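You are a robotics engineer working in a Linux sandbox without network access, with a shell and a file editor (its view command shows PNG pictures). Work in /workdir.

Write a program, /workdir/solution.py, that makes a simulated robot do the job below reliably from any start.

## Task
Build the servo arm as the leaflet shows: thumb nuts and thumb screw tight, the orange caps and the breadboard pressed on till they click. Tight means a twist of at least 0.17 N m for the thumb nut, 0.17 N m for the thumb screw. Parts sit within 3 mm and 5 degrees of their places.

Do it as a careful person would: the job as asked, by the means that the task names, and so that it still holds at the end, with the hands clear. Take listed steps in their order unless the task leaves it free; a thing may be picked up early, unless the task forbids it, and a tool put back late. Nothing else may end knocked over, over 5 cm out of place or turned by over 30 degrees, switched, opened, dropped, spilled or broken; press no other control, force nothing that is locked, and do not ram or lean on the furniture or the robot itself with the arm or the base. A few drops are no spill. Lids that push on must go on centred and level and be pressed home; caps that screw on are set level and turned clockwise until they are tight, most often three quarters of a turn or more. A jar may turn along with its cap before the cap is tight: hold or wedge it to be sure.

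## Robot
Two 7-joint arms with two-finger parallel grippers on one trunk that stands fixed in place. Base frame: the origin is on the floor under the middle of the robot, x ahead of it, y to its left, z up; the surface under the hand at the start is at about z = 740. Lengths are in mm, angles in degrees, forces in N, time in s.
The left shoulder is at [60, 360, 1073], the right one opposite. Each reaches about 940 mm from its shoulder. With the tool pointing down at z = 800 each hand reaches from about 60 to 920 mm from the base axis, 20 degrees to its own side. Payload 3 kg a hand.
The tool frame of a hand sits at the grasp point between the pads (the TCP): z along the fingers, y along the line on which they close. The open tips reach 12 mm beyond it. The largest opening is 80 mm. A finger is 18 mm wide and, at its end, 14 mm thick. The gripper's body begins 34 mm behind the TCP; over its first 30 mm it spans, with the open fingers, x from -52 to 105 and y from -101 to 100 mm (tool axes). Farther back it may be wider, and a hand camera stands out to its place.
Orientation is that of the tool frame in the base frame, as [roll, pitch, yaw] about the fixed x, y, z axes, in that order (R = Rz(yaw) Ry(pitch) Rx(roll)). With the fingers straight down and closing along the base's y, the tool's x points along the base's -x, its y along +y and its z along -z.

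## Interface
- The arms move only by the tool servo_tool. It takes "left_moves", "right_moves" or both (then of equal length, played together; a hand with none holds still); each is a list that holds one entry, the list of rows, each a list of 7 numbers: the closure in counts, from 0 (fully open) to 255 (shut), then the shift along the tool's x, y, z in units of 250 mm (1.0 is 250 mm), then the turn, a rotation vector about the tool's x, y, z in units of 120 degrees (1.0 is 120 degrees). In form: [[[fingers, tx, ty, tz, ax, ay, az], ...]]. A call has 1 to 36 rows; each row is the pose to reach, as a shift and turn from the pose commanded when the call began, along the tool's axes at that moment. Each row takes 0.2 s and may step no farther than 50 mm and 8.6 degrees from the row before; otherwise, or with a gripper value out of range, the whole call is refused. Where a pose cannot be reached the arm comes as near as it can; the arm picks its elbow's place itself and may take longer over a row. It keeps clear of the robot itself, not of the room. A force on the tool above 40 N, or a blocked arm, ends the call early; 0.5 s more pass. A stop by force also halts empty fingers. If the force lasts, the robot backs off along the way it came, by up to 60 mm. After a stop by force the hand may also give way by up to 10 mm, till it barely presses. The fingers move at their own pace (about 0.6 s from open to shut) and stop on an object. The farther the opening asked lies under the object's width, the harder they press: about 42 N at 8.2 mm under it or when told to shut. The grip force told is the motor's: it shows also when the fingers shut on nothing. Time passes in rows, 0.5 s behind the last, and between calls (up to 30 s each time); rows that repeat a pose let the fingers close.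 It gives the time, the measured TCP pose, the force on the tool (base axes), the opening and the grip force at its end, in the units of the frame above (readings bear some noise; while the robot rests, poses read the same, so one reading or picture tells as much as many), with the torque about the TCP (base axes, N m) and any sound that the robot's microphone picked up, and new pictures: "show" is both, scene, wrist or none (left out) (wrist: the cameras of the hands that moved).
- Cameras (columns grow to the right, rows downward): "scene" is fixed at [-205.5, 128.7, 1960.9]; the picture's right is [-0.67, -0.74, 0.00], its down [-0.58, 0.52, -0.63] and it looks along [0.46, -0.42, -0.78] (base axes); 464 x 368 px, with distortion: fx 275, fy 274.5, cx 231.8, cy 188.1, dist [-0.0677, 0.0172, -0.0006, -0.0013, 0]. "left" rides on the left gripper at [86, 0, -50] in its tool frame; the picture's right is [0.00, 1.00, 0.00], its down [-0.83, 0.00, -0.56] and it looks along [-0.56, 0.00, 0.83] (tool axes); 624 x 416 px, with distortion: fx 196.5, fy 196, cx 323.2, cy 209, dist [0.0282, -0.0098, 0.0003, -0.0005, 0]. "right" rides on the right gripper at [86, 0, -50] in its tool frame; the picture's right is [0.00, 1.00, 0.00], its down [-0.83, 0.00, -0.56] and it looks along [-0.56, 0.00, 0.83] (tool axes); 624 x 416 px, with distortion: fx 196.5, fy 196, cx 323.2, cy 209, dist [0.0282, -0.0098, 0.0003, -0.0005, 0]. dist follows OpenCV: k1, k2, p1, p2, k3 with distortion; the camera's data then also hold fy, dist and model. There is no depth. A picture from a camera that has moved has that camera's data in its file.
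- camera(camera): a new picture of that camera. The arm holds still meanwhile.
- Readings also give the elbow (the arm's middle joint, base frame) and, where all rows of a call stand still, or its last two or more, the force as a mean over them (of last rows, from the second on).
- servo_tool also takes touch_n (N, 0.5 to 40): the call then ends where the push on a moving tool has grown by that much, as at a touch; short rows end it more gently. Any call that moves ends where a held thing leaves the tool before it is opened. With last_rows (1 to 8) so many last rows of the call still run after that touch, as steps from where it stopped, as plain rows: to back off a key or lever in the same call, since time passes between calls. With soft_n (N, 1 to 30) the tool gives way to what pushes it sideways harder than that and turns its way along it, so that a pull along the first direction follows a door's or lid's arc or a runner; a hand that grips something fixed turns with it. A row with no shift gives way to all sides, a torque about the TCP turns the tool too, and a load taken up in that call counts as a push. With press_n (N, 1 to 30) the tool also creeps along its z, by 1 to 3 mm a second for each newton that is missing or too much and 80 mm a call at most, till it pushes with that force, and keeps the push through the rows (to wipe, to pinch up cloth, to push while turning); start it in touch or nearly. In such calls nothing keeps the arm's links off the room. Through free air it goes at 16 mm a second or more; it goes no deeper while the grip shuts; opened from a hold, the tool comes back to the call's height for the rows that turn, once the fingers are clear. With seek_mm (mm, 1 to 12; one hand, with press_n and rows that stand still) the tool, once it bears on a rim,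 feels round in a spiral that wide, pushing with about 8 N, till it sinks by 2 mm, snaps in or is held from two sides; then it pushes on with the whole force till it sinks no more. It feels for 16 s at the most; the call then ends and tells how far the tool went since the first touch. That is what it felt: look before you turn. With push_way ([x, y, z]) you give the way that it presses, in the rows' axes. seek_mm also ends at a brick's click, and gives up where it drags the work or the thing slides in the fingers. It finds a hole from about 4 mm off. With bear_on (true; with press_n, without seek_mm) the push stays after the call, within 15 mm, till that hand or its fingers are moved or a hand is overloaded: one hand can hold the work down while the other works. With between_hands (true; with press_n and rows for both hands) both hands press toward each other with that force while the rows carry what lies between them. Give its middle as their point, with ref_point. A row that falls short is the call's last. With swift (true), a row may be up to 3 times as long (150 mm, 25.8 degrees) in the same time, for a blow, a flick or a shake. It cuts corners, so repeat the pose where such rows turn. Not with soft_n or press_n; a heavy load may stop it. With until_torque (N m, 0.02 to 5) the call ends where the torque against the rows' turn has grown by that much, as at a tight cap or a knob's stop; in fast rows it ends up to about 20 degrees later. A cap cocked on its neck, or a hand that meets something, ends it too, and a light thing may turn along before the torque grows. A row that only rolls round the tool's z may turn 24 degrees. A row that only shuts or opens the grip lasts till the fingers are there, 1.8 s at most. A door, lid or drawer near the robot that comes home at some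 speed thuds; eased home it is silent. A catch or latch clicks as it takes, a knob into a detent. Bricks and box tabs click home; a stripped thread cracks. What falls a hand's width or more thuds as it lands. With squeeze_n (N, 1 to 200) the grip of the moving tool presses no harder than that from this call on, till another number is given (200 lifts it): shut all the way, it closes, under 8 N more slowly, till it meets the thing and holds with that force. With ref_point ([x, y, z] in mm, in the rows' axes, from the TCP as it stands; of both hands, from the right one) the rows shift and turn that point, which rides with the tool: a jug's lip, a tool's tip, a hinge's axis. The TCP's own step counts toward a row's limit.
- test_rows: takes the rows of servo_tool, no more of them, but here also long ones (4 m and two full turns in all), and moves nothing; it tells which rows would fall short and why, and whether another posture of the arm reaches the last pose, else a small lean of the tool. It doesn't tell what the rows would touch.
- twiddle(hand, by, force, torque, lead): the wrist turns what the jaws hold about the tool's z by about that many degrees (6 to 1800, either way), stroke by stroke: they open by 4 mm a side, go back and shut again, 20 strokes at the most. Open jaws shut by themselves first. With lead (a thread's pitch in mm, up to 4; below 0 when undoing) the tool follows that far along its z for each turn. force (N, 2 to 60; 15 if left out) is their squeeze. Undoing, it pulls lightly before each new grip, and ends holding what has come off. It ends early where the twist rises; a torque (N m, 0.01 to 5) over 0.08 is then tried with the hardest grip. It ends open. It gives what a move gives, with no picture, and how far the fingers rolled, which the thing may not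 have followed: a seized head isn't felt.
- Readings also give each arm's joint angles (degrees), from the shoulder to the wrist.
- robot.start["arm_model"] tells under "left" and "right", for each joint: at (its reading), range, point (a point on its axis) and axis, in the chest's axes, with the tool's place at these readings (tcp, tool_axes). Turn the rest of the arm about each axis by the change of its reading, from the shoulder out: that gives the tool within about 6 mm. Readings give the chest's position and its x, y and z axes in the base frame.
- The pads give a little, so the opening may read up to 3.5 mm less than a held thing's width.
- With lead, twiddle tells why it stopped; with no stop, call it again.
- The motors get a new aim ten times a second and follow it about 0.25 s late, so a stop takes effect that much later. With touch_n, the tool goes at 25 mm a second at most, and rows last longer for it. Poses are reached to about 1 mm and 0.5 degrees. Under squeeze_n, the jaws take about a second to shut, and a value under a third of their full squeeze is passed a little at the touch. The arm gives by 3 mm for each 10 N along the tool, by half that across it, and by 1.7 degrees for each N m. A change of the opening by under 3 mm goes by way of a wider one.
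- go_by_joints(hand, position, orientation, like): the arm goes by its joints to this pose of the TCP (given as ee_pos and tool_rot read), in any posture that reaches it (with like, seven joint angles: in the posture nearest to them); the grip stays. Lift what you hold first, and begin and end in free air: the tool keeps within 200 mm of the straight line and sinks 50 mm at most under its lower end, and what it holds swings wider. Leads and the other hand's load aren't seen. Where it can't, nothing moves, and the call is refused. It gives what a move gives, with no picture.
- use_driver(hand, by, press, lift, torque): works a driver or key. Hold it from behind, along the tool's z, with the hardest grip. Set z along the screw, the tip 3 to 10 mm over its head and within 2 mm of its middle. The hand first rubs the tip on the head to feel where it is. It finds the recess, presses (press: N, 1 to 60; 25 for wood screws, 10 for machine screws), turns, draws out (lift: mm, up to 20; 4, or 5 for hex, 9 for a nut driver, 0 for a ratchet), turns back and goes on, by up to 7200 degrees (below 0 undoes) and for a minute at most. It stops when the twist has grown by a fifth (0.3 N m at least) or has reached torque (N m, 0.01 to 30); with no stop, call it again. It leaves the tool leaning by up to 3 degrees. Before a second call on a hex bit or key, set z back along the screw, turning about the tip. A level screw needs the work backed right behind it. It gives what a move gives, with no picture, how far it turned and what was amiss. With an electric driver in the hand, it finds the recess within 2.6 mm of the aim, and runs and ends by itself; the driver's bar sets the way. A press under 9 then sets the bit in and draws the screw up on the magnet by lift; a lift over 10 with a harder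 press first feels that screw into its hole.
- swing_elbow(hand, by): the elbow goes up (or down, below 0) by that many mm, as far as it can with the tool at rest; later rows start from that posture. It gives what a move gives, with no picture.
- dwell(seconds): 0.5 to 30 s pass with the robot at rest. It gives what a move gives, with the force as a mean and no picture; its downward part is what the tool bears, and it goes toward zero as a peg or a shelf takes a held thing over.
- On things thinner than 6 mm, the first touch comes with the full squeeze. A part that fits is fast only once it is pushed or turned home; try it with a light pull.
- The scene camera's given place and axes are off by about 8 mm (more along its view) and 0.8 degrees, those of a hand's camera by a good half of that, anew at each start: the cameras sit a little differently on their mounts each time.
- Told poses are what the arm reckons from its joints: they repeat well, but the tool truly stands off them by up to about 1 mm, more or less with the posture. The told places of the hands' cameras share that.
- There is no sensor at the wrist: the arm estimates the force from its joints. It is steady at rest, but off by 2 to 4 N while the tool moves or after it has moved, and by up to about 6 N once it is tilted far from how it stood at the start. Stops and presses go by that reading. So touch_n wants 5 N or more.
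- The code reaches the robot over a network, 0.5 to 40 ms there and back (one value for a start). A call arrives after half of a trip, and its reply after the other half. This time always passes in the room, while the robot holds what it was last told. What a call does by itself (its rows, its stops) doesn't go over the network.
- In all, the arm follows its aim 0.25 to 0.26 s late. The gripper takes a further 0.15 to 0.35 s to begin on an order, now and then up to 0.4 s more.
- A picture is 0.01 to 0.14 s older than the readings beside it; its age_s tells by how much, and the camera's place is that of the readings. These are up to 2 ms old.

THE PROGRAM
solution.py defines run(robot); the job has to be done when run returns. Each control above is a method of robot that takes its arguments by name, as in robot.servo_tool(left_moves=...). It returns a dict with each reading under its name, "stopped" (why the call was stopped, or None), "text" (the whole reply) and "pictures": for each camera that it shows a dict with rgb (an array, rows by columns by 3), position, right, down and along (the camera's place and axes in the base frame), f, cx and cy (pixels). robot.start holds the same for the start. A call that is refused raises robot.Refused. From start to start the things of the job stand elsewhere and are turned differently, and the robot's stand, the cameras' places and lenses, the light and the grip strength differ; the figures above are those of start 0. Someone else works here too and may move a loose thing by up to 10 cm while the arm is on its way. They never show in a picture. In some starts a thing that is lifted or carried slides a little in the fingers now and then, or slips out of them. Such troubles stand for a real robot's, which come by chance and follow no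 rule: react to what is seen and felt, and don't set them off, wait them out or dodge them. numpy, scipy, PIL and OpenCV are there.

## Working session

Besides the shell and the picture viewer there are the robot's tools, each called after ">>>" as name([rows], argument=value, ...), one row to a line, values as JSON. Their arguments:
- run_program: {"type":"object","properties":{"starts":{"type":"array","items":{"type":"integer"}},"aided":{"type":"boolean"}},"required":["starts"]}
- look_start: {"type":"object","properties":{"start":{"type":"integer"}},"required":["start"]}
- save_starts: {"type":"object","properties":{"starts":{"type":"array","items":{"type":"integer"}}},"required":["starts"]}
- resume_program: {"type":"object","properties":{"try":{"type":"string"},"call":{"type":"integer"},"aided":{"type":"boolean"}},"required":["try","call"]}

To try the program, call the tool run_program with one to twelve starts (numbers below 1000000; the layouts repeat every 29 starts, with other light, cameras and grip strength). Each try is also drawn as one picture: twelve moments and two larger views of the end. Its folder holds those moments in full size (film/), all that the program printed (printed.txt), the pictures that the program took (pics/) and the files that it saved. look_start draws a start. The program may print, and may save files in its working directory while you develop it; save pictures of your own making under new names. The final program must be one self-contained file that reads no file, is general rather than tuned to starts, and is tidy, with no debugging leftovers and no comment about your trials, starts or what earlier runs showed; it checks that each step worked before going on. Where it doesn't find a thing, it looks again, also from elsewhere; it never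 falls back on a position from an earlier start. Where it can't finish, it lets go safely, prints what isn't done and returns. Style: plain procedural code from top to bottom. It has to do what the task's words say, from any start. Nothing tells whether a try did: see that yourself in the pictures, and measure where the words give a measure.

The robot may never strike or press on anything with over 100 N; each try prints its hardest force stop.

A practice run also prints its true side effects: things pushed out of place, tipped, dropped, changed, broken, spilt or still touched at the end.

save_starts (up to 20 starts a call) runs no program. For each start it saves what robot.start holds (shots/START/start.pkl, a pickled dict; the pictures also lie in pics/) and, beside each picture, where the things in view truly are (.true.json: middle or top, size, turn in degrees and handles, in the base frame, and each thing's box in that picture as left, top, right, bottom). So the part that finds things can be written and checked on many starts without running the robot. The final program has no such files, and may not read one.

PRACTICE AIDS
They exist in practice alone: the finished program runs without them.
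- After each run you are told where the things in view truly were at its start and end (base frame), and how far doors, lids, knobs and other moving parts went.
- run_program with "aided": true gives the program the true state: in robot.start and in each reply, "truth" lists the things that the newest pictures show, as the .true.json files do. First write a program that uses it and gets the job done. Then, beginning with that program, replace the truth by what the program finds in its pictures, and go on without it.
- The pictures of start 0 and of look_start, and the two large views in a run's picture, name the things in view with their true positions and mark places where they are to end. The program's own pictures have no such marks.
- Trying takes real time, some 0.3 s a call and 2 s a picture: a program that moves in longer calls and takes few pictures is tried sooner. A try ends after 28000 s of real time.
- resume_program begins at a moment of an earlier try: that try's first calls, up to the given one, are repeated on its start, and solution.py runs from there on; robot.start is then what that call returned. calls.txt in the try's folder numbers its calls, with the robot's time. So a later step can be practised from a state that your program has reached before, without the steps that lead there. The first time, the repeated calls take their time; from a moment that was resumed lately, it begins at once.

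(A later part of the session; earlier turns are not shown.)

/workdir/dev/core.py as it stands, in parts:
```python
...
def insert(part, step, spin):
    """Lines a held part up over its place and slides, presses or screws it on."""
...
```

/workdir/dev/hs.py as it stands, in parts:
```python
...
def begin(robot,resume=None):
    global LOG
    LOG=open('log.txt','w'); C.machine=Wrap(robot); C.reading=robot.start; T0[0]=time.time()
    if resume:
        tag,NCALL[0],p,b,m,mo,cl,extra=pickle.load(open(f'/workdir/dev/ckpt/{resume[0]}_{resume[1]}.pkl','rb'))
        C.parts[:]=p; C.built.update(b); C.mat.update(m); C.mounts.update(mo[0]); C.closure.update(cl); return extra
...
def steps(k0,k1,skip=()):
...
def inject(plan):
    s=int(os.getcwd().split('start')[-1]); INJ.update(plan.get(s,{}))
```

```bash
cd /workdir/dev/src; cat 25_move.py 30_see.py
```

```text
# ------------------------------------------------------------------ the robot

HANDS = ('left', 'right')
SIDE = {'left': 1, 'right': -1}
FLIP = np.diag([-1.0, 1, -1, 1])
TIP = 12
HAND_CORNERS = np.vstack([grid((-9, 9), (-40, 40), [-TIP]), grid((-32, 32), (-103, 103), [34]),
                          grid((-107, 53), (-22, 22), [34])])

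machine = None
reading = None                     # the robot's latest reply
closure = {'left': 0, 'right': 0}  # what each gripper was last told
mounts = {}                        # each camera's pose on its hand
parts = []                         # each with its kind, pose and state: loose, held or built
built = {}                         # the part of each kind that went on last
misses = []                        # the hand poses at which a grasp has failed
sounds = []                        # what the microphone has picked up
first_pictures = []                # the mat as it was at the start
mat = {}                           # its height, the outline of the kit, the rests, and what lay on them


def hand_pose(hand):
    roll, pitch, yaw = reading[hand + '_tool_rot']
    return pose(*reading[hand + '_ee_pos'], yaw, pitch, roll) @ FLIP


def shoulder_to_wrist(hand, place):
    return place[:3, 3] + 207 * place[:3, 2] - (60, 360 * SIDE[hand], 1073)


def wrist_turn(hand, place):
    """How far the last joint stands from the middle of its range."""
    x, y, _ = shoulder_to_wrist(hand, place)
    return wrap(yaw_of(place) - np.degrees(np.arctan2(y, x)) + 45 * SIDE[hand])


def reach_to_spare(hand, place):
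    wrist = shoulder_to_wrist(hand, place)
    along = wrist @ place[:3, 2]
    return 719 - np.hypot(along, np.sqrt(wrist @ wrist - along ** 2) - 88)


def servo(hand, places, **options):
    """Takes a hand through a list of poses, one row each."""
    global reading
    back = inv(hand_pose(hand) @ FLIP)
    rows = [[closure[hand], *(as_vector(back @ place @ FLIP) / np.repeat([250, 120], 3)).tolist()] for place in places]
    reading = machine.servo_tool(**{hand + '_moves': [rows]}, **options)
    sounds.extend(re.findall(r'\w+', ' '.join(re.findall(r'heard: (.*)', reading['text']))))
    load = held_by(hand)
    if load and load is not built['base'] and closure[hand] == 255:
        if reading[hand + '_gripper_width'] < 0.5 * load['width']:
            forget(load)
            raise Dropped('The ' + load['kind'] + ' has slipped out of the fingers.')
    return not reading['stopped']


def move(hand, target, step=40, rest=0, **options):
    """Moves a hand straight to a pose, `step` mm a row, turning the way that its wrist can."""
    start = hand_pose(hand)
    turn = wrap(yaw_of(target) - yaw_of(start))
    turn += 360 * round((wrist_turn(hand, target) - wrist_turn(hand, start) - turn) / 360)
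    first, last = (as_vector(pose(yaw=-yaw_of(place)) @ place) for place in (start, target))
    lean = last[3:] - first[3:]
    shift = target[:3, 3] - start[:3, 3]
    count = int(max(norm(shift) / step, (abs(turn) + norm(lean)) / 8)) + 1
    places = [pose(*start[:3, 3] + share * shift, yaw_of(start) + share * turn)
              @ nudge(np.r_[0, 0, 0, first[3:] + share * lean]) for share in np.arange(1, count + 1) / count]
    places += [target] * rest
    return all(servo(hand, places[k:k + 20], **options) for k in range(0, len(places), 20))


def settle(hand, target, within=0.35):
    """Moves to a pose and works off what the joints' friction leaves."""
    move(hand, target, step=10, rest=1)
    for _ in range(4):
        error = as_vector(inv(hand_pose(hand)) @ target)
        if norm(error[:2]) < within and abs(error[2]) < 0.8 and norm(error[3:]) < 0.6:
            break
        servo(hand, [hand_pose(hand) @ nudge(0.7 * error)])


def counts(width):
    return round(255 * (1 - width / 80))


def set_fingers(hand, width):
    closure[hand] = counts(width)
    servo(hand, [hand_pose(hand)] * 3)


def held_by(hand):
    return next((part for part in parts if part['state'] == 'held' and part['hand'] == hand), None)


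def all_but(part):
    return [other for other in parts if other is not part]


def forget(part):
    parts[:] = all_but(part)


def loose(kind):
    return [part for part in parts if part['kind'] == kind and part['state'] == 'loose']


def standing_points(things):
    return np.vstack([carry(part['pose'], TOPS[part['kind']]) for part in things if part['state'] != 'held']
                     + [mat['rests']])


def lowest(place, points=HAND_CORNERS):
    return carry(place, points)[:, 2].min()


def dip(place):
    """How much too low a hand's pose is for the mat."""
    return max(0, mat['height'] + 0.6 - lowest(place))


def travel(hand, target):
    """Goes to a pose over the top of everything on the mat, with the hand about upright on the way."""
    load, start, points = held_by(hand), hand_pose(hand), HAND_CORNERS
    if load:
        points = np.vstack([points, carry(load['grip'], CORNERS[load['kind']])])
    hang = max(place[2, 3] - lowest(place, points) for place in (start, target, pose()))
    height = max(standing_points(parts)[:, 2].max() + hang + 14, start[2, 3] - 40, target[2, 3])
    if height > start[2, 3] + 2:
        move(hand, raised(start, height - start[2, 3]), step=20)
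    if not (upright(start, 12) and upright(target, 12)):
        for place in (start, target):
            move(hand, pose(*place[:2, 3], height, yaw_of(place)), step=30)
    move(hand, raised(target, height - target[2, 3]), step=30 if load else 45)
    if height > target[2, 3] + 2:
        move(hand, target, step=20)


def park(hand):
    """Takes a hand up and to its own side, out of the other's way."""
    if SIDE[hand] * hand_pose(hand)[1, 3] < 400 or hand_pose(hand)[2, 3] < mat['height'] + 150:
        travel(hand, pose(560, 430 * SIDE[hand], mat['height'] + 190))


def take_over(hand):
    park(HANDS[hand == 'left'])


# ------------------------------------------------------------------ pictures

def prepare(picture, hand, place):
    """Readies a picture taken by `hand` from the hand pose `place`."""
    image = cv2.GaussianBlur(picture['rgb'].astype(np.float32), (0, 0), 0.6)
    lens = [float(value) for value in (picture['f'], picture['fy'], picture['cx'], picture['cy'], *picture['dist'])]
    return dict(image=image, field=edge_field(image), lens=lens, hand=hand, place=place,
                shape=hand_shape(reading[hand + '_gripper_width']))


def edge_field(image):
    """How the edges of an image run, whatever their contrast: twice their angle, as a complex number."""
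    dx = cv2.Sobel(image, cv2.CV_32F, 1, 0) / 8
    dy = cv2.Sobel(image, cv2.CV_32F, 0, 1) / 8
    xx, yy, xy = (np.einsum('ijk,ijk->ij', a, b) for a, b in ((dx, dx), (dy, dy), (dx, dy)))
    return (xx - yy + 2j * xy) / (xx + yy + 30)


def camera_of(picture):
    return picture['place'] @ mounts[picture['hand']]


def project(picture, points):
    fx, fy, cx, cy, k1, k2, p1, p2, k3 = picture['lens']
    seen = carry(inv(camera_of(picture)).astype(points.dtype), points)
    ray = (seen[..., 0] + 1j * seen[..., 1]) / np.maximum(seen[..., 2], 1)
    r2 = np.minimum(abs(ray) ** 2, 4.5)
    skew = p2 + 1j * p1
    ray = ray * (1 + k1 * r2 + k2 * r2 ** 2 + k3 * r2 ** 3) + 2 * skew * r2 + np.conj(skew) * ray ** 2 * (r2 < 4.5)
    return fx * ray.real + cx + 1j * (fy * ray.imag + cy)


def sample(image, pixels, how=cv2.INTER_LINEAR):
    if np.iscomplexobj(image):
        return sample(image.view(np.float32).reshape(*image.shape, 2), pixels, how) @ np.array([1, 1j], np.complex64)
    return cv2.remap(image, pixels.real.astype(np.float32), pixels.imag.astype(np.float32), how)


def hidden(solid, points, eye):
    """Which points a prism hides from the eye, all in the prism's frame."""
    start = points @ solid['faces'][:, :3].T + solid['faces'][:, 3] + 0.1
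    rate = (eye - points) @ solid['faces'][:, :3].T
    share = -start / np.where(abs(rate) < 1e-9, 1e-9, rate)
    return np.where(rate < 0, share, 0).max(1) < np.where(rate < 0, 1, share).min(1)


def in_sight(picture, points, others):
    """Which points lie in the picture, and behind neither the hand nor any of the other parts."""
    height, width = picture['field'].shape
    pixels = project(picture, points)
    clear = (abs(pixels.real - width / 2) < width / 2 - 6) & (abs(pixels.imag - height / 2) < height / 2 - 6)
    eye = camera_of(picture)[:3, 3]
    screens = [(picture['shape'], picture['place'])] + [(SHAPES[part['kind']], part['pose']) for part in others]
    for shape, place in screens:
        local, local_eye = carry(inv(place), points), carry(inv(place), eye)
        for solid in shape:
            low = np.r_[solid['outline'].min(0), solid['low']]
            high = np.r_[solid['outline'].max(0), solid['high']]
            near = clear & (np.maximum(local, local_eye) > low).all(1) & (np.minimum(local, local_eye) < high).all(1)
            if near.any():
                clear[near] = ~hidden(solid, local[near], local_eye)
    return clear


def edges_facing(kind, eye):
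    """The edges of a part by itself that an eye sees, in the part's frame."""
    edges = EDGES[kind]
    first, second = (((eye - edges[:, :3]) * edges[:, k:k + 3]).sum(1) > 0 for k in (6, 9))
    keep = np.where(edges[:, 5] == 1, first != second, first | second)
    for k, solid in enumerate(SHAPES[kind]):
        keep &= (edges[:, 12] == k) | ~hidden(solid, edges[:, :3], eye)
    return edges[keep]


def sighting(picture, kind, place, movers=(), others=(), within=260):
    """The edges that a picture should show of a part. `movers` are the (key, frame) pairs that may shift it."""
    eye = camera_of(picture)[:3, 3]
    edges = edges_facing(kind, carry(inv(place), eye))
    points, ways = carry(place, edges[:, :3]), edges[:, 3:6] @ place[:3, :3].T
    keep = (norm(points - eye, axis=1) < within) & in_sight(picture, points, others)
    return dict(picture=picture, points=points[keep], ways=ways[keep], movers=list(movers))


def motion(movers, shifts):
    """The motion, in the room's frame, that shifts give to a sighting with these movers."""
    total = np.eye(4)
    for key, frame in movers:
        if key in shifts:
            total = total @ frame @ nudge(shifts[key]) @ inv(frame)
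    return total


def outline_in_picture(seen, shifts):
    """A sighting's points, their pixels, the edges' normals there, and pixels per mm along the edges."""
    points = carry(motion(seen['movers'], shifts), seen['points'])
    pixels = project(seen['picture'], points)
    along = (project(seen['picture'], points + 0.01 * seen['ways']) - pixels) / 0.01
    return points, pixels, 1j * along / abs(along), abs(along)


def nearest_edges(picture, pixels, normals, window):
    """How far along each normal the picture's edge lies, and how strong it is."""
    steps = span(window + 1, 0.5)
    profile = sum(sample(picture['image'], pixels[:, None] + normals[:, None] * (steps + side), cv2.INTER_CUBIC)
                  for side in (-0.7j, 0.7j)) / 2
    slope = norm(profile[:, 2:] - profile[:, :-2], axis=2)
    before, here, after = slope[:, :-2], slope[:, 1:-1], slope[:, 2:]
    merit = (here >= after) * (here > before) * np.sqrt(here) * np.exp(-1.4 * (steps[2:-2] / window) ** 2)
    best = np.arange(len(pixels)), merit.argmax(1)
    bend = np.minimum(before[best] - 2 * here[best] + after[best], -1e-6)
    offsets = steps[2:-2][best[1]] + np.clip(0.25 * (before[best] - after[best]) / bend, -0.5, 0.5)
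    return offsets, here[best] * (merit[best] > 0)


def fit(sightings, slack, shifts=(), windows=(3.5, 3, 2.5, 2, 1.5, 1.5)):
    """The shifts that lay the sightings on their pictures' edges; `slack` is how far each is likely to go."""
    keys = list(slack)
    spread = np.maximum(np.concatenate([slack[key] for key in keys]), 1e-3)
    start = np.concatenate([dict(shifts).get(key, np.zeros(6)) for key in keys])
    now = start.copy()
    for window in windows:
        shifts = dict(zip(keys, now.reshape(-1, 6)))
        matrix, vector = np.diag(spread ** -2.0), (start - now) / spread ** 2
        for seen in sightings:
            if len(seen['points']) < 5:
                continue
            points, pixels, normals, scale = outline_in_picture(seen, shifts)
            offsets, strength = nearest_edges(seen['picture'], pixels, normals, window)
            weights = np.clip((strength - 3) / 15, 0, 1) * np.minimum(scale / 1.5, 1)
            weights /= 2 + 32 * (offsets / window) ** 2
            pull = np.stack([((project(seen['picture'], points + 0.01 * axis) - pixels) / normals).real / 0.01
                             for axis in np.eye(3)], 1)
            rates = np.zeros((len(points), len(now)))
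            for key, frame in seen['movers']:
                k = 6 * keys.index(key)
                rates[:, k:k + 3] = pull @ frame[:3, :3]
                rates[:, k + 3:k + 6] = np.radians(np.cross(points - frame[:3, 3], pull)) @ frame[:3, :3]
            matrix += rates.T @ (rates * weights[:, None])
            vector += rates.T @ (offsets * weights)
        now = now + np.linalg.solve(matrix, vector)
    return dict(zip(keys, now.reshape(-1, 6)))


def sweep(sightings, key, trials, shifts=()):
    """Of many trial shifts of one mover, the one with which the sightings suit their pictures best."""
    turns = Rotation.from_rotvec(trials[:, 3:], degrees=True).as_matrix()
    merit, count = np.zeros(len(trials)), 1
    for seen in sightings:
        if len(seen['points']) < 5:
            continue
        frame = dict(seen['movers'])[key]
        every = 1 + len(seen['points']) // 150
        points, _, normals, _ = (values[::every] for values in outline_in_picture(seen, shifts))
        moved = carry(frame, carry(inv(frame), points) @ turns.transpose(0, 2, 1) + trials[:, None, :3])
        merit += every * (sample(seen['picture']['field'], project(seen['picture'], moved)) @ normals ** -2).real
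        count += len(seen['points'])
    return trials[np.argmax(merit / count - 0.002 * norm(trials, axis=1))]


def support(sightings, shifts):
    """The share of the sightings' edges that the pictures bear out."""
    hits = [np.zeros(5)]
    for seen in sightings:
        if len(seen['points']) >= 5:
            _, pixels, normals, _ = outline_in_picture(seen, shifts)
            offsets, strength = nearest_edges(seen['picture'], pixels, normals, 1.5)
            agree = (sample(seen['picture']['field'], pixels[:, None])[:, 0] / normals ** 2).real
            hits.append((abs(offsets) < 0.8) & (strength > 4) & (agree > 0.1))
    return np.concatenate(hits).mean()
```

```bash
cd /workdir/dev/src; cat 40_find.py 50_look.py
```

```text
# ------------------------------------------------------------------ finding parts

# From where the left hand photographs its half of the mat: x, y and yaw. The right hand mirrors it.
VIEWS = ((670, 250, 0), (790, 230, 0), (760, 110, -90), (660, 180, -90), (660, 40, 0), (740, -10, -30))


def told_camera(picture):
    return np.vstack([np.array([picture[key] for key in ('right', 'down', 'along', 'position')]).T, (0, 0, 0, 1)])


def take_picture(hand):
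    servo(hand, [hand_pose(hand)], show='wrist')
    return prepare(reading['pictures'][hand], hand, hand_pose(hand))


def level_field(pictures, area, z):
    """The edges that lie at height z, as a map of the area merged from the pictures."""
    xs, ys = np.meshgrid(*area)
    points = np.dstack([xs, ys, np.full(xs.shape, z)]).astype(np.float32)
    coarse = cv2.resize(points, None, fx=0.2, fy=0.2)
    total, weights = 0, 0.1
    for picture in pictures:
        away = camera_of(picture)[:3, 3] - coarse
        weight = (away[..., 2] * 200 / norm(away, axis=2) ** 2) ** 3
        weight *= in_sight(picture, coarse.reshape(-1, 3), ()).reshape(weight.shape)
        weight = cv2.resize(weight.astype(np.float32), xs.shape[::-1])
        total = total + weight * edge_field(sample(picture['image'], project(picture, points)))
        weights = weights + weight
    field = total / weights
    return cv2.GaussianBlur(np.dstack([field.real, field.imag]), (0, 0), 0.7)


def likely_places(kind, lie, pictures, area, fields, before=()):
    """Where a part that lies like this best suits the edges that were not there before, as (merit, pose) pairs."""
    edges = edges_facing(kind, carry(inv(lie), np.array([0, 0, 1e5])))
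    edges = edges[np.minimum(*((edges[:, 3:6] * np.roll(edges[:, 3:6], k, 0)).sum(1) for k in (-1, 1))) > 0.6]
    points, ways = carry(lie, edges[:, :3]), edges[:, 3:6] @ lie[:2, :3].T @ (1, 1j)
    points, ways = points[abs(ways) > 0.6], ways[abs(ways) > 0.6]
    levels = 2 * np.round(points[:, 2] / 2)
    pitch = area[0][1] - area[0][0]
    spots, twists = points[:, :2] @ (1, 1j) / pitch, -(ways / abs(ways)) ** 2
    half = int(abs(spots).max()) + 2
    free = np.ones((len(area[1]), len(area[0])), np.float32)
    for part in parts:
        tops = carry(part['pose'], TOPS[part['kind']])
        if part['state'] != 'held' and np.median(tops[:, 2]) > np.median(levels) - 3:
            cells = (tops[:, :2] - (area[0][0], area[1][0])) / pitch
            cv2.fillConvexPoly(free, cv2.convexHull(cells.astype(np.int32)), 0)
    free = cv2.erode(free, np.ones((3, 3)))[..., None]
    period = (SYMMETRY.get(kind, 360) or 1) if upright(lie) else 360
    found = []
    for yaw in np.arange(0, period, 120 / half):
        turn, merit = np.exp(1j * np.radians(yaw)), 0
        for level in np.unique(levels):
            here = levels == level
            if here.mean() < 0.08:
                continue
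            if level not in fields:
                fields[level] = level_field(pictures, area, level) - (level_field(before, area, level) if before else 0)
            stencil = np.zeros((2 * half + 1, 2 * half + 1), np.complex64)
            cells = np.round(spots[here] * turn + half * (1 + 1j))
            np.add.at(stencil, (cells.imag.astype(int), cells.real.astype(int)), twists[here] * turn ** 2)
            padded = cv2.copyMakeBorder(fields[level] * free, half, half, half, half, cv2.BORDER_CONSTANT)
            merit = merit + cv2.matchTemplate(padded, np.dstack([stencil.real, stencil.imag]), cv2.TM_CCORR)
        peaks = (merit == cv2.dilate(merit, np.ones((9, 9)))) & (merit > 0.5 * merit.max())
        found += [(merit[i, j] / len(spots), area[0][j], area[1][i], yaw) for i, j in zip(*np.nonzero(peaks))]
    kept = []
    for merit, x, y, yaw in sorted(found, reverse=True):
        if all(np.hypot(x - a, y - b) > 8 or abs(wrap(yaw - c, min(period, 180))) > 30 for _, a, b, c in kept):
            kept.append((merit, x, y, yaw))
        if len(kept) == (3 if half > 30 else 10):
            break
    return [(merit, pose(x, y, 0, yaw + flip) @ lie) for merit, x, y, yaw in kept
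            for flip in ((0, 180) if period == 360 and upright(lie) else (0,))]


def overlaps(kind, place, others):
    """Whether a part at this pose would reach into the mat or lie largely inside the others."""
    points = EDGES[kind][:, :3]
    core = carry(place, 0.7 * points + 0.3 * points.mean(0))
    inside = np.zeros(len(core), bool)
    for part in others:
        local = carry(inv(part['pose']), core)
        for solid in SHAPES[part['kind']]:
            inside |= (local @ solid['faces'][:, :3].T + solid['faces'][:, 3]).max(1) < 0
    return inside.mean() > 0.35 or lowest(place, CORNERS[kind]) < mat['height'] - 2.5


def check_place(kind, place, pictures, others, fallen=False):
    """Fits a part near a pose in the pictures that show it best: how well they bear it out, and its pose."""
    middle = pose(*carry(place, EDGES[kind][:, :3].mean(0)))
    distances = [norm(camera_of(picture)[:3, 3] - middle[:3, 3]) for picture in pictures]
    views = [(sighting(pictures[k], kind, place, [('part', middle)], others, 400), distances[k])
             for k in np.argsort(distances)[:6]]
    views = [seen for seen, _ in sorted(views, key=lambda view: -len(view[0]['points']) / view[1] ** 2)[:4]]
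    turn = 5 if SYMMETRY.get(kind, 360) or not upright(place) else 0
    trials = grid(span(4.5, 1.5), span(4.5, 1.5), span(3 * fallen, 1.5), [0], [0], span(2 * turn, 5))
    slack = {'part': (3, 3, 0.3 + 3 * fallen, 8 * fallen, 8 * fallen, turn)}
    shifts = fit(views, slack, {'part': sweep(views, 'part', trials)}, (3, 2.5, 2, 1.5))
    place = middle @ nudge(shifts['part'] * (1, 1, fallen, 1, 1, 1)) @ inv(middle) @ place
    return 0 if overlaps(kind, place, others) else support(views, shifts), place


def find(kind, pictures, area, fields, least=0.48):
    """Adds a part of this kind that the pictures show standing on the mat and that is not known yet."""
    for lift in {PROPPED.get(kind, 0): None, 0: None}:
        places = likely_places(kind, pose(z=mat['height'] + lift), pictures, area, fields)
        merit, place = max((check_place(kind, place, pictures, parts) for _, place in places),
                           key=lambda result: result[0], default=(0, None))
        if merit > least:
            parts.append(dict(kind=kind, pose=place, state='loose'))
            return True
    return False


def lies_of(kind):
    """How a part may have landed: upright on anything, aslant over an edge, on its side or on its head."""
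    top = standing_points(parts)[:, 2].max()
    yield from (pose(z=z) for z in np.arange(mat['height'], top, 4))
    if SYMMETRY.get(kind, 360) < 180:
        tilts = [(pitch, 0) for pitch in (20, 40, 65, 90, 180)]
    else:
        slant = min(18, 900 / np.ptp(CORNERS[kind][:, 0]))
        tilts = [(slant, 0), (-slant, 0), (0, 18), (0, -18)] + [(0, 90), (0, -90)] * ('servo' in kind)
    for (pitch, roll), floor in itertools.product(tilts, (0, 7)):
        lie = pose(pitch=pitch, roll=roll)
        yield raised(lie, mat['height'] + floor - lowest(lie, CORNERS[kind]))


def find_fallen(kind, pictures, area):
    """Adds a part of this kind that is not known yet, however it lies."""
    found, fields = [], {}
    for lie in lies_of(kind):
        found += likely_places(kind, lie, pictures, area, fields, first_pictures)
    for count in (120, 10):
        found.sort(key=lambda result: -result[0])
        found = [check_place(kind, place, pictures, parts, fallen=True) for _, place in found[:count]]
    merit, place = max(found, key=lambda result: result[0], default=(0, None))
    if merit > 0.48:
        if upright(place, 4):
            middle = EDGES[kind][:, :3].mean(0)
            place = pose(*carry(place, middle), yaw_of(place)) @ pose(*-middle)
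        parts.append(dict(kind=kind, pose=place, state='loose'))


def missing_kinds():
    wanted = ['base'] + [step['kind'] for step in STEPS]
    have = [part['kind'] for part in parts]
    return [kind for kind in SHAPES for _ in range(wanted.count(kind) - have.count(kind))]


def pad_sighting(pictures):
    """The open fingers' pads in the mean of one camera's pictures, which blurs all else."""
    image = np.mean([picture['image'] for picture in pictures], 0)
    starts, ends = np.vstack([PAD_EDGES, PAD_EDGES * (1, -1, 1)]).transpose(1, 0, 2)
    shares = np.linspace(0.15, 0.85, 30)[:, None, None]
    ways = (ends - starts) / norm(ends - starts, axis=1, keepdims=True)
    return dict(picture=dict(pictures[0], image=image, field=edge_field(image), place=np.eye(4)),
                points=(starts + shares * (ends - starts)).reshape(-1, 3), ways=np.tile(ways, (30, 1)),
                movers=[(pictures[0]['hand'], np.eye(4))])


def lift_all(by):
    mat['height'] += by
    for part in parts:
        if part['state'] != 'held':
            part['pose'] = raised(part['pose'], by)


def calibrate(pictures, pads, windows):
    """Fits the cameras' mounts, the mat's height and the known parts to all the pictures at once."""
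    slack = {'mat': (0, 0, 4, 0, 0, 0)}
    sightings = list(pads)
    for hand in HANDS:
        slack[hand], slack[hand, 'arm'] = (2, 2, 2, 0.6, 0.6, 0.6), (0.5, 0.5, 0.5, 0, 0, 0)
    for k, part in enumerate(parts):
        slack[k] = (2, 2, 0, 0, 0, 1)
        for n, picture in enumerate(pictures):
            hand, place = picture['hand'], picture['place']
            slack['picture', n] = (0.3, 0.3, 0.3, 0.03, 0.03, 0.03)
            movers = [(hand, place), (('picture', n), place), ((hand, 'arm'), np.eye(4)), ('mat', np.eye(4)),
                      (k, part['pose'])]
            sightings.append(sighting(picture, part['kind'], part['pose'], movers, all_but(part)))
    shifts = fit(sightings, slack, windows=windows)
    for hand in HANDS:
        mounts[hand] = inv(nudge(shifts[hand])) @ mounts[hand]
    for k, part in enumerate(parts):
        part['pose'] = part['pose'] @ nudge(shifts[k])
    lift_all(shifts['mat'][2])


def photograph_mat(rise=0, turn=0):
    """Pictures of the whole working area, taken by each hand over its half."""
    pictures = []
    for hand in HANDS:
        take_over(hand)
        closure[hand] = 0
        for x, y, yaw in VIEWS:
            move(hand, pose(x, y * SIDE[hand], mat['height'] + 130 + rise, (yaw + turn) * SIDE[hand]))
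            pictures.append(take_picture(hand))
    return pictures


def follow_base(pictures, area, fields):
    """Finds the base again, with all that is built on it, if it has gone from its place."""
    base = built['base']
    if check_place('base', base['pose'], pictures, all_but(base))[0] > 0.45:
        return
    assembly = [part for part in parts if part['state'] == 'built']
    parts[:] = [part for part in parts if part['state'] != 'built']
    shift = parts.pop()['pose'] @ inv(base['pose']) if find('base', pictures, area, fields, 0.35) else np.eye(4)
    for part in assembly:
        part['pose'] = shift @ part['pose']
    parts.extend(assembly)


def search_mat(kind):
    """Photographs the mat anew, checks the loose parts, and finds those that have gone from their places."""
    area = np.arange(520, 940, 1.5), np.arange(-420, 420, 1.5)
    pictures = []
    for rise, turn in ((0, 0), (25, 25), (-10, -25)):
        pictures += photograph_mat(rise, turn)
        for part in [part for part in parts if part['state'] == 'loose']:
            merit, part['pose'] = check_place(part['kind'], part['pose'], pictures, all_but(part))
            if merit < 0.45:
                forget(part)
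        fields = {}
        follow_base(pictures, area, fields)
        for missing in missing_kinds():
            if not find(missing, pictures, area, fields, least=0.62):
                find_fallen(missing, pictures, area)
        if loose(kind):
            return
    raise Trouble('cannot find the ' + kind)


def survey():
    """Calibrates the hand cameras and finds the kit."""
    mat.update(height=747, rests=np.array([[700, 0, 810]]))
    for hand in HANDS:
        mounts[hand] = inv(hand_pose(hand)) @ told_camera(machine.start['pictures'][hand])
    pictures = photograph_mat()
    pads = [pad_sighting([picture for picture in pictures if picture['hand'] == hand]) for hand in HANDS]
    for hand, seen in zip(HANDS, pads):
        rough = sweep([seen], hand, grid(span(12, 1), span(12, 1), span(15, 1), [0], [0], [0]))
        mounts[hand] = inv(nudge(fit([seen], {hand: (3, 3, 3, 0, 0, 0)}, {hand: rough})[hand])) @ mounts[hand]
    fields = {}
    for kind in ('base', 'boom', 'clamp', 'mount', 'counterweight', 'counterweight'):
        find(kind, pictures, (np.arange(530, 940, 2), np.arange(-410, 410, 2)), fields, least=0.35)
    calibrate(pictures, pads, (7, 6, 5, 5, 4, 4))
    calibrate(pictures, pads, (4, 3, 3, 2.5, 2, 2))
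    parts.clear()
    for rise, turn in ((25, 25), (-10, -25), (None, None)):
        fields = {}
        for kind in missing_kinds():
            find(kind, pictures, (np.arange(550, 920, 1.5), np.arange(-390, 390, 1.5)), fields)
        if not missing_kinds():
            break
        if rise is None:
            raise Trouble('cannot find the ' + ', '.join(missing_kinds()))
        pictures += photograph_mat(rise, turn)
    calibrate(pictures, pads, (2.5, 2, 1.5, 1.5))
    first_pictures[:] = pictures
    built['base'] = next(part for part in parts if part['kind'] == 'base')
    built['base']['state'] = 'built'
    propped = [part for part in parts if part['pose'][2, 3] > mat['height'] + 1]
    mat['homes'] = [(part['kind'], part['pose']) for part in propped]
    mat['rests'] = np.vstack([rest_points(part) for part in propped] + [np.empty((0, 3))])
    mat['kit'] = cv2.convexHull(standing_points(parts)[:, :2].astype(np.float32))


def rest_points(part):
    """The top of the rests or the holder that a part came on."""
    outlines, top = {
        'mount': ([oblong(8, 48, -30), oblong(8, 48, 30)], 0),
        'clamp': ([oblong(8, 48, -30), oblong(8, 48, 30)], 0),
        'boom': ([oblong(8, 56, -45), oblong(8, 56, 55)], 0),
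        'cover': ([oblong(36, 8, 0, -12), oblong(36, 8, 0, 12)], 0),
        'thumb screw': ([ring(8)], 16)}[part['kind']]
    return carry(part['pose'], top_points([prism(outline, top - 1, top) for outline in outlines]))


# ------------------------------------------------------------------ measuring from close by

def slack_of(part):
    """How far a part is likely to be from where it is thought to be."""
    turn = 1 if SYMMETRY.get(part['kind'], 360) else 0
    if part['state'] == 'held':
        return np.array([0.3, 0.3, 0.3, 1, 1, 0.5 * turn])
    if part['state'] == 'built' and part['kind'] != 'base':
        return np.array([0.3, 0.3, 0.1, 0, 0, SWINGS.get(part['kind'], [0.5 * turn])[-1]])
    return np.array([0.7, 0.7, 0, 0, 0, turn] if upright(part['pose']) else [0.7, 0.7, 0.7, 1.5, 1.5, turn])


def wide_trials(part):
    """Shifts to try on a part that may have been moved, or have slid or swung."""
    kind = part['kind']
    if part['state'] == 'held':
        return grid([0], [0], span(6, 0.5) - 4, [0], span(20, 4) if SYMMETRY.get(kind, 360) else [0], [0])
    if part['state'] == 'built' and kind in SWINGS:
        return grid([0], [0], [0], [0], [0], SWINGS[kind][2] * span(6, 0.25))
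    ways = [0] if 'host' in part else span(9, 1.5)
    turns = span(3, 0.5) if kind in ('base', 'boom') else span(9, 3) if SYMMETRY.get(kind, 360) else [0]
    return grid(ways, ways, [0], [0], [0], turns)


def movers_of(part, place):
    """A part moves by itself, and with what it is built on."""
    if part['state'] == 'held':
        return [(id(part), place)]
    if 'host' not in part:
        return [('mat', np.eye(4)), (id(part), part['pose'])]
    return movers_of(part['host'], place) + [(id(part), part['pose'] @ pose(*SWINGS.get(part['kind'], (0, 0))[:2]))]


def line_of_sight(picture, part):
    """A frame with x along the camera's view of a part, and how poorly the part's size tells its distance."""
    points = EDGES[part['kind']][:, :3]
    middle = carry(part['pose'], points.mean(0))
    x, y, z = middle - camera_of(picture)[:3, 3]
    frame = pose(*middle, *np.degrees([np.arctan2(y, x), np.arctan2(-z, np.hypot(x, y))]))
    return frame, (0.15 * norm([x, y, z]) / norm(points[:, :2].std(0)), 0, 0, 0, 0, 0)


def best_shifts(views, slack, doubted):
    """Fits the views as they stand, and then tries whether the mat or the doubted movers have gone a wider way."""
    doubted = doubted | {'mat': grid(span(4, 0.5), span(4, 0.5), [0], [0], [0], [0])}
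    start, shifts = {}, fit(views, slack)
    while True:
        options = []
        for key in doubted.keys() - start.keys():
            own = [seen for seen in views if key in dict(seen['movers'])]
            wide = slack | {key: np.maximum(slack[key], abs(doubted[key]).max(0) / 2)}
            guess = start | {key: sweep(own, key, doubted[key], start)}
            other = fit(views, wide, guess)
            if support(own, other) > support(own, shifts) + (0.01 if key == 'mat' else 0.06):
                options.append((support(views, other), guess, wide, other))
        merit, *best = max(options, key=lambda option: option[0], default=[0])
        if merit <= support(views, shifts):
            return shifts
        start, slack, shifts = best


def look(hand, *subjects):
    """Takes a picture and measures anew the parts that it shows. The subjects may be some way off.

    Each part gets a 'seen' value: the share of its edges that the picture bears out, or None if it is out of sight.
    """
    picture = take_picture(hand)
    place = picture['place']
    if held_by(hand):
        held_by(hand)['pose'] = place @ held_by(hand)['grip']
    views, slack = [], {'mat': (1, 1, 0.5, 0, 0, 0)}
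    for part in parts:
        frame, slack['size', id(part)] = line_of_sight(picture, part)
        slack[id(part)] = slack_of(part)
        movers = [(('size', id(part)), frame)] + movers_of(part, place)
        views.append(sighting(picture, part['kind'], part['pose'], movers, all_but(part), 230))
    shifts = best_shifts(views, slack, {id(part): wide_trials(part) for part in subjects})
    for part, seen in zip(parts, views):
        part['seen'] = support([seen], shifts) if len(seen['points']) > 25 else None
        if part['kind'] != 'base' and (part['seen'] or 0) < 0.4:
            shifts[id(part)] = np.zeros(6)
    for part, seen in zip(parts, views):
        part['pose'] = motion(seen['movers'][1:], shifts) @ part['pose']
        if part['state'] == 'held':
            part['grip'] = inv(place) @ part['pose']
    mat['height'] += shifts['mat'][2]
    return picture
```

```bash
cd /workdir/dev/src; cat 60_plan.py 70_work.py 80_run.py
```

```text
# ------------------------------------------------------------------ choosing grasps

def clearance(place, opening, points):
    """The room between points and a hand that comes down to a pose with its fingers this far apart."""
    x, y, z = carry(inv(place), points).T
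    thickness = np.clip(14 + 0.75 * (z - 3), 14, 27)
    finger = np.maximum.reduce([abs(x) - 9.5, opening / 2 - abs(y), abs(y) - opening / 2 - thickness,
                                2 + 2.5 * (-TIP - z)])
    body = np.maximum.reduce([abs(x) - 32, abs(y) - 103, 34 - z])
    camera = np.maximum.reduce([x - 56, -118 - x, abs(y) - 22, 37 - z])
    return min(finger.min(), body.min(), camera.min())


def strain(hand, place, opening, points):
    """How awkward a pose is for a hand: nothing if it is easy, infinite if it is no good."""
    spare, turn = reach_to_spare(hand, place), abs(wrist_turn(hand, place))
    far_side = carry(place, np.array([(-118, 0, 40), (0, 110, 40), (0, -110, 40)]))[:, 0].max()
    if spare < 2 or turn > 156 or far_side > mat['kit'][..., 0].max() + 75 or dip(place) > 0.2:
        return np.inf
    way_up = [0] if upright(place, 12) else range(0, 90, 12)
    room = min(clearance(raised(place, up), opening, points) for up in way_up)
    if room < 1:
        return np.inf
    return max(0, 20 - spare) ** 2 / 40 + max(0, 7 - room) ** 2 / 3 + (turn / 110) ** 2


def grasps(part, points, rough=False):
    """The ways to take hold of a part as it lies, the easiest first. Rough ones only do for setting it down."""
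    kind, place = part['kind'], part['pose']
    usual = GRASPS[kind]
    holds = [(usual[0] + shift, *usual[1:]) for shift in span(16 * (kind in ('mount', 'clamp')), 8)]
    holds += SPARE_GRASPS[kind] if rough else []
    leans = span(50 if rough else 0 if kind in (*THREAD, *PRESSED) else 10, 5)
    first = -yaw_of(place) if upright(place) else np.degrees(np.arctan2(place[2, 1], place[2, 0]))
    options = []
    for (x, y, tip, turn, width), lean in itertools.product(holds, leans):
        opening = width + (5.5 if 'finger' in kind else 8)
        for angle in first + np.arange(0, 360, 15) if turn is None else (turn, turn + 180):
            touch = place @ pose(x, y, tip + 3.5, angle)
            taking = touch @ pose(pitch=lean - pitch_of(touch)) @ pose(z=TIP - 3.5 + 0.15 * min(abs(lean), 10))
            taking = raised(taking, min(dip(taking), 4))
            if abs(touch[2, 1]) > 0.42 or (rough and clearance(taking, opening, carry(place, TOPS[kind])) < 0.5):
                continue
            cost = abs(lean) / 3 + abs(x - usual[0]) / 8 + 2 * (tip != usual[2]) + 20 * abs(touch[2, 1])
            cost += 10 * sum(norm(as_vector(inv(miss) @ taking)) < 12 for miss in misses)
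            options += [dict(cost=cost + strain(hand, taking, opening, points), hand=hand, grip=inv(taking) @ place,
                             width=width, opening=opening) for hand in HANDS]
    return sorted((option for option in options if option['cost'] < np.inf), key=lambda option: option['cost'])


def easiest(part, options, goal, points):
    """The grasp that best takes a part to a goal, or as nearly upright as a hand can lean. None if there is none."""
    period = SYMMETRY.get(part['kind'], 360)
    spins = np.arange(0, 360, period) if period else np.arange(0, 360, 15) + yaw_of(part['pose']) - yaw_of(goal)
    ends, known, best, least = [goal @ pose(yaw=spin) for spin in spins], {}, None, np.inf
    for option, end in itertools.product(options, ends):
        if option['cost'] >= least:
            break
        hand, grip = option['hand'], option['grip']
        giving = end @ inv(grip)
        tilt = pitch_of(giving) - np.clip(pitch_of(giving), -50, 50)
        giving = raised(giving @ pose(pitch=-tilt), min(abs(tilt) / 2, 20))
        turn = wrist_turn(hand, giving) - wrist_turn(hand, part['pose'] @ inv(grip))
        cost = option['cost'] + abs(turn) / 150 + dip(giving) / 3 + abs(tilt)
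        if cost < least:
            key = hand, option['opening'], (np.round(giving, 2) + 0).tobytes()
            if key not in known:
                known[key] = strain(hand, raised(giving, dip(giving)), option['opening'], points)
            if cost + known[key] < least:
                least = cost + known[key]
                best = dict(option, cost=least, goal=giving @ grip)
    return best


def best_carry(part, goal, coming=()):
    """The easiest way for one hand to take an upright part straight to a goal, once the coming parts are on."""
    points = standing_points(all_but(part) + list(coming))
    return easiest(part, grasps(part, points), goal, points) if upright(part['pose'], 4) else None


def best_stroke(hand, part, goal):
    """The longest clockwise turn that a hand can give a part at its goal: the hand's first yaw, and how far."""
    points = standing_points(all_but(part))
    spot = carry(goal, np.array([0, 0, GRASPS[part['kind']][2] + TIP]))
    yaws = np.arange(360, -360, -5)
    free = [strain(hand, pose(*spot, yaw), part['opening'] + 3, points) < np.inf for yaw in yaws] + [False]
    strokes = [(yaw, 5 * (free.index(False, k) - k - 1)) for k, yaw in enumerate(yaws)]
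    first, length = max(strokes, key=lambda stroke: stroke[1])
    return first - max(0, length - 240) / 2, min(length, 240)


def seat(step, host):
    """Where the leaflet wants a step's part. The boom goes along the base, whatever play its horn has."""
    place = host['pose']
    if step['kind'] == 'boom':
        place = pose(*place[:3, 3], yaw_of(built['base']['pose']))
    return place @ pose(*step['place'])


def outlook(steps):
    """The parts of these steps as they will stand, each on the one before."""
    hosts, coming = dict(built), []
    for step in steps:
        hosts[step['kind']] = dict(kind=step['kind'], pose=seat(step, hosts[step['host']]), state='built')
        coming.append(hosts[step['kind']])
    return coming


def free_spots(part, points):
    """Places on the mat with room round them for a part, the nearest first, and last the rests that it came on."""
    x, y, width, height = cv2.boundingRect(mat['kit'])
    spots = [spot for spot in grid(np.arange(x, x + width, 15), np.arange(y, y + height, 15))
             if cv2.pointPolygonTest(mat['kit'], tuple(spot), True) > 12]
    nearby = KDTree(points[:, :2])
    turns = [0] if upright(part['pose']) or SYMMETRY.get(part['kind'], 360) < 180 else [0, 90, 180, 270]
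    for spot, turn in itertools.product(sorted(spots, key=lambda spot: norm(spot - part['pose'][:2, 3])), turns):
        place = pose(*spot, mat['height'], yaw_of(built['base']['pose']) + turn)
        if nearby.query(carry(place, TOPS[part['kind']])[:, :2])[0].min() > 22:
            yield place
    yield from (home for kind, home in mat['homes'] if kind == part['kind'])


def best_stopover(part, goal, coming=()):
    """The easiest way to a free spot from which a part gets to its goal even once the coming parts are on."""
    points = standing_points(all_but(part))
    options = grasps(part, points, rough=True)
    lying, ways = part['pose'], []
    for place in free_spots(part, standing_points(all_but(part) + list(coming))) if options else ():
        part['pose'] = place
        onward = best_carry(part, goal, coming)
        part['pose'] = lying
        way = onward and easiest(part, options, place, points)
        if way:
            ways.append(dict(way, cost=way['cost'] + onward['cost']))
            if ways[-1]['cost'] < 8 or len(ways) > 30:
                break
    return min(ways, key=lambda way: way['cost'], default=None)

# ------------------------------------------------------------------ taking and giving

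def shut(hand):
    closure[hand] = 255
    servo(hand, [hand_pose(hand)] * 4)


def pick(part, way):
    """Looks at a part from just above it and takes hold of it."""
    hand, grip = way['hand'], way['grip']
    take_over(hand)
    closure[hand] = 0
    travel(hand, raised(part['pose'] @ inv(grip), 50))
    look(hand, part)
    if (part['seen'] or 0) < 0.45:
        return False
    target = part['pose'] @ inv(grip)
    closure[hand] = counts(way['opening'])
    move(hand, target @ pose(z=28), step=8, rest=2)
    if move(hand, target @ pose(z=3), step=5, touch_n=10):
        settle(hand, target, 0.4)
        shut(hand)
        if -5 < reading[hand + '_gripper_width'] - way['width'] < 2:
            part.update(state='held', hand=hand, grip=inv(hand_pose(hand)) @ part['pose'], origin=part['pose'],
                        width=way['width'], opening=way['opening'])
            part['grip'][1, 3] = grip[1, 3]
            return True
    misses.append(target)
    set_fingers(hand, way['opening'])
    move(hand, hand_pose(hand) @ pose(z=50), step=15)
    return False


def let_go(part, state):
    """Opens the hand that holds a part and lifts it clear."""
    hand = part['hand']
    part.update(state=state, pose=hand_pose(hand) @ part['grip'])
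    set_fingers(hand, part['opening'])
    move(hand, hand_pose(hand) @ pose(z=40), step=8)


def set_down(part, goal):
    hand = part['hand']
    travel(hand, raised(goal @ inv(part['grip']), 22 + dip(goal @ inv(part['grip']))))
    look(hand, part)
    giving = raised(goal @ inv(part['grip']), -0.5)
    move(hand, raised(giving, dip(giving)), step=3, rest=1, touch_n=8)
    let_go(part, 'loose')
    part['pose'] = goal
    look(hand, part)


def bring_base_near():
    """Slides the bare base toward the robot, as far as there is room, so that both hands reach its middle."""
    base = built['base']
    for _ in range(3):
        x, y, _ = carry(inv(base['pose']), standing_points(all_but(base))).T
        room = (-y - 52)[(abs(x) < 170) & (y < 0)].min(initial=99)
        by = min(base['pose'][0, 3] - 766, room - 3, 30)
        if by < 2.5:
            return
        goal = base['pose'] @ pose(np.clip(base['pose'][1, 3] + 20, -12, 12), -by)
        way = best_carry(base, goal)
        if not way:
            return
        if pick(base, way):
            settle(way['hand'], goal @ inv(base['grip']), 0.5)
            let_go(base, 'built')
            base['pose'] = goal
            look(way['hand'], base)
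        if (base['seen'] or 0) < 0.45:
            search_mat(STEPS[0]['kind'])


def make_room(first):
    """Sets aside the loose parts that the hands could hardly get at once the steps from `first` on are under way."""
    for last in range(first + 1, len(STEPS)):
        *coming, final = outlook(STEPS[first:last + 1])
        for part in loose(final['kind']):
            direct = best_carry(part, final['pose'], coming)
            way = (not direct or direct['cost'] > 12) and best_stopover(part, final['pose'], coming)
            if way and pick(part, way):
                set_down(part, way['goal'])


# ------------------------------------------------------------------ fitting

def twist(part, by, rate, **options):
    """Turns the hand on a nut or screw clockwise along its thread, once the fingers have shut or opened."""
    start = hand_pose(part['hand'])
    turns = np.linspace(0, by, int(np.ceil(abs(by) / rate)) + 1)
    servo(part['hand'], [start @ pose(z=-PITCH[part['kind']] * turn / 360, yaw=-turn) for turn in turns], **options)


def thread_catches(part, sweep):
    """Gives a nut or screw its first turn and tries it with a light pull; if it gives, turns it back."""
    hand = part['hand']
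    twist(part, sweep, 16)
    low = hand_pose(hand)[2, 3]
    move(hand, raised(hand_pose(hand), 5), step=2.6, rest=1)
    if hand_pose(hand)[2, 3] < low + 3.4:
        return True
    twist(part, -sweep, 16)
    return False


def twist_rises(part, by, rate, torque):
    """Turns a nut or screw with a fresh grip, and goes back open. Tells whether the twist grew by `torque`."""
    hand = part['hand']
    start = yaw_of(hand_pose(hand))
    closure[hand] = 255
    twist(part, by, rate, until_torque=torque)
    rose = 'torque' in (reading['stopped'] or '')
    closure[hand] = counts(part['opening'])
    twist(part, wrap(yaw_of(hand_pose(hand)) - start + 130) - 130, 24)
    return rose


def tighten(part, place, sweep):
    """Runs a caught nut or screw down and on, till the fingers slip over it at their hardest grip."""
    kind, hand = part['kind'], part['hand']
    closure[hand] = counts(part['opening'])
    twist(part, -sweep, 24)
    settle(hand, place)
    needed = 360 * THREAD[kind] / PITCH[kind] + 90
    for turned in np.arange(sweep, 2 * needed, sweep):
        twist_rises(part, sweep, 24, 0.45)
        if turned > needed and twist_rises(part, 40, 4, 0.12):
            return
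    let_go(part, 'built')
    raise Trouble('the ' + kind + ' does not get tight')


def clicked():
    return [sound for sound in sounds if sound in ('snap', 'click', 'pop')][-1:] in (['snap'], ['click'])


def height_over(part, goal):
    return (hand_pose(part['hand']) @ part['grip'] - goal)[2, 3]


def sink_to(part, goal, level, **options):
    hand = part['hand']
    move(hand, raised(hand_pose(hand), level - height_over(part, goal)), **options)


def gets_past(part, goal, edge, below):
    """Eases a part past an edge at some height. While it bears on that, it tries beside, and then feels round."""
    hand = part['hand']
    for x, y in PECKS:
        if x or y:
            beside = goal @ pose(x, y, edge + 2) @ inv(part['grip'])
            servo(hand, [raised(goal, edge - 2) @ inv(part['grip']), beside, beside])
        sink_to(part, goal, edge - 3, step=1.7, rest=1)
        if height_over(part, goal) < below:
            return True
    servo(hand, [hand_pose(hand)] * 2, press_n=8, seek_mm=3)
    return height_over(part, goal) < below


def slides_down(part, goal, edge):
    """Lowers a part from its mouth at `edge` to its place, to its thread or to where it has to be pressed."""
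    kind = part['kind']
    floor = THREAD.get(kind, 0)
    for _ in range(3):
        if not gets_past(part, goal, edge, max(edge - 1.7, floor + 1.5)):
            return False
        if kind in PRESSED:
            return True
        sink_to(part, goal, floor - (1.8 if floor else 0.6), step=5, rest=1, touch_n=8)
        edge = height_over(part, goal)
        if edge < floor + 1.5:
            return True
    return False


def snaps_on(part, goal):
    for push in (8, 13, 18, 24):
        sink_to(part, goal, -3 - push / 1.6, step=1.5, touch_n=push)
        if clicked():
            return True
    return False


def insert(part, step, spin):
    """Lines a held part up over its place and slides, presses or screws it on."""
    kind, hand, host, slide = part['kind'], part['hand'], built[step['host']], step['slide']
    if kind in THREAD:
        yaw, sweep = best_stroke(hand, part, seat(step, host))
        spin = yaw + yaw_of(part['grip']) - yaw_of(seat(step, host))

    def aim(height):
        return seat(step, host) @ pose(z=height, yaw=spin) @ inv(part['grip'])

    travel(hand, aim(slide + 30))
    look(hand, built['base'], host, part)
    if (built['base']['seen'] or 1) < 0.25:
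        return False
    sounds.clear()
    for _ in range(3):
        move(hand, aim(slide + 8), step=8)
        look(hand, built['base'], host, part)
        settle(hand, aim(slide + 2))
        goal = aim(0) @ part['grip']
        if slides_down(part, goal, slide):
            if kind in THREAD and thread_catches(part, sweep):
                tighten(part, pose(*goal[:3, 3] + (0, 0, GRASPS[kind][2] + TIP + 0.5), yaw), sweep)
                return True
            if kind not in THREAD and (kind not in PRESSED or snaps_on(part, goal)):
                return True
        sink_to(part, goal, slide + 6, step=8)
    return False


def seen_in_place(part):
    """Looks whether a part that was let go is where it should be; in doubt, once more from another side."""
    hand = part['hand']
    for shift in (None, pose(-12, 0, 12, 20)):
        if shift is not None:
            move(hand, hand_pose(hand) @ shift)
        look(hand, built['base'], part['host'], part)
        if (part['seen'] or 0) > 0.25:
            return True
    return False


def try_step(step):
    """Brings a step one carry nearer to its end, and tells whether it is done."""
    kind, host = step['kind'], built[step['host']]
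    if not loose(kind):
        search_mat(kind)
    options = [(best_carry(part, seat(step, host)), part) for part in loose(kind)]
    direct, part = min(options, key=lambda option: option[0]['cost'] if option[0] else np.inf)
    way = direct or best_stopover(part, seat(step, host))
    if not way:
        raise Trouble('cannot get at the ' + kind)
    if not pick(part, way):
        print('The', kind, 'was not to be had where it lay.')
        forget(part)
        search_mat(kind)
        return False
    if not direct:
        set_down(part, way['goal'])
        return False
    if not insert(part, step, yaw_of(way['goal']) - yaw_of(seat(step, host))):
        print('The', kind, 'would not go on.')
        set_down(part, part['origin'])
        search_mat(kind)
        return False
    let_go(part, 'built')
    part.update(host=host, pose=seat(step, host))
    if not seen_in_place(part):
        print('The', kind, 'is not in its place.')
        forget(part)
        return False
    built[kind] = part
    return True


def carry_out(step):
    for _ in range(12):
        try:
            if step['kind'] == 'boom':
                make_room(STEPS.index(step))
            if try_step(step):
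                return
        except Dropped as mishap:
            print(mishap)
            search_mat(step['kind'])
    raise Trouble('cannot get the ' + step['kind'] + ' to its place')


def pinch(hand, place, width):
    """Closes the fingers to a width at a pose, which centres what lies between them."""
    closure[hand] = counts(width + 30)
    move(hand, raised(place, 35), step=10, rest=1)
    if move(hand, raised(place, 2), step=5, touch_n=10):
        settle(hand, place, 0.25)
        for opening in (width + 10, width + 4, width, width + 12):
            set_fingers(hand, opening)
    move(hand, raised(hand_pose(hand), 35), step=10)


def true_up():
    """Pinches the boom into line with the base, and the claw shut, where they have swung."""
    base, boom, claw = built['base'], built['boom'], (built['right claw finger'], built['left claw finger'])
    _, hand, turn = min((strain(hand, boom['pose'] @ pose(10, 0, 10, turn), 60, standing_points(parts)), hand, turn)
                        for hand in HANDS for turn in (0, 180))
    take_over(hand)
    for _ in range(6):
        closure[hand] = 0
        travel(hand, boom['pose'] @ pose(90, 0, 75, turn))
        look(hand, base, boom, *claw)
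        line = inv(base['pose']) @ boom['pose']
        if abs(carry(line, np.array([88, 0, 0]))[1]) > 1.6:
            pinch(hand, base['pose'] @ pose(line[0, 3] + 10, 0, line[2, 3] + TIP - 2, turn), 40)
        elif max(abs(wrap(yaw_of(finger['pose']) - yaw_of(boom['pose']))) for finger in claw) > 2:
            pinch(hand, boom['pose'] @ pose(127, 0, 10 + TIP, turn), 17.5)
        else:
            return
    raise Trouble('cannot line up the boom and the claw')


def run(robot):
    global machine, reading
    machine, reading = robot, robot.start
    pending = list(STEPS)
    try:
        survey()
        bring_base_near()
        while pending:
            carry_out(pending[0])
            pending.pop(0)
        true_up()
        print('The servo arm is built.')
    except (Trouble, robot.Refused) as trouble:
        print('Stopped:', trouble)
        print('Not fitted:', ', '.join(step['kind'] for step in pending) or 'nothing')
    for hand in HANDS:
        if held_by(hand):
            with contextlib.suppress(Dropped):
                set_down(held_by(hand), held_by(hand)['origin'])
        park(hand)
```

```bash
cd /workdir; cp -r dev/src dev/src_033; cp solution.py dev/solution_032.py; cat > solution.py <<'EOT'
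import sys
sys.path.insert(0,'/workdir/dev')
from hs import *
def run(robot):
    inject({1:{2:.5,6:.5,10:.5,14:.5},2:{4:.5,8:.5,12:.5,17:.5},3:{5:.3,7:.3,13:.5,16:.5},4:{0:.5,11:.3,15:.4,19:.5},5:{3:.7,9:.7,10:.3,18:.3}})
    begin(robot); steps(-2,20)
EOT
```

```text
(no output)
```

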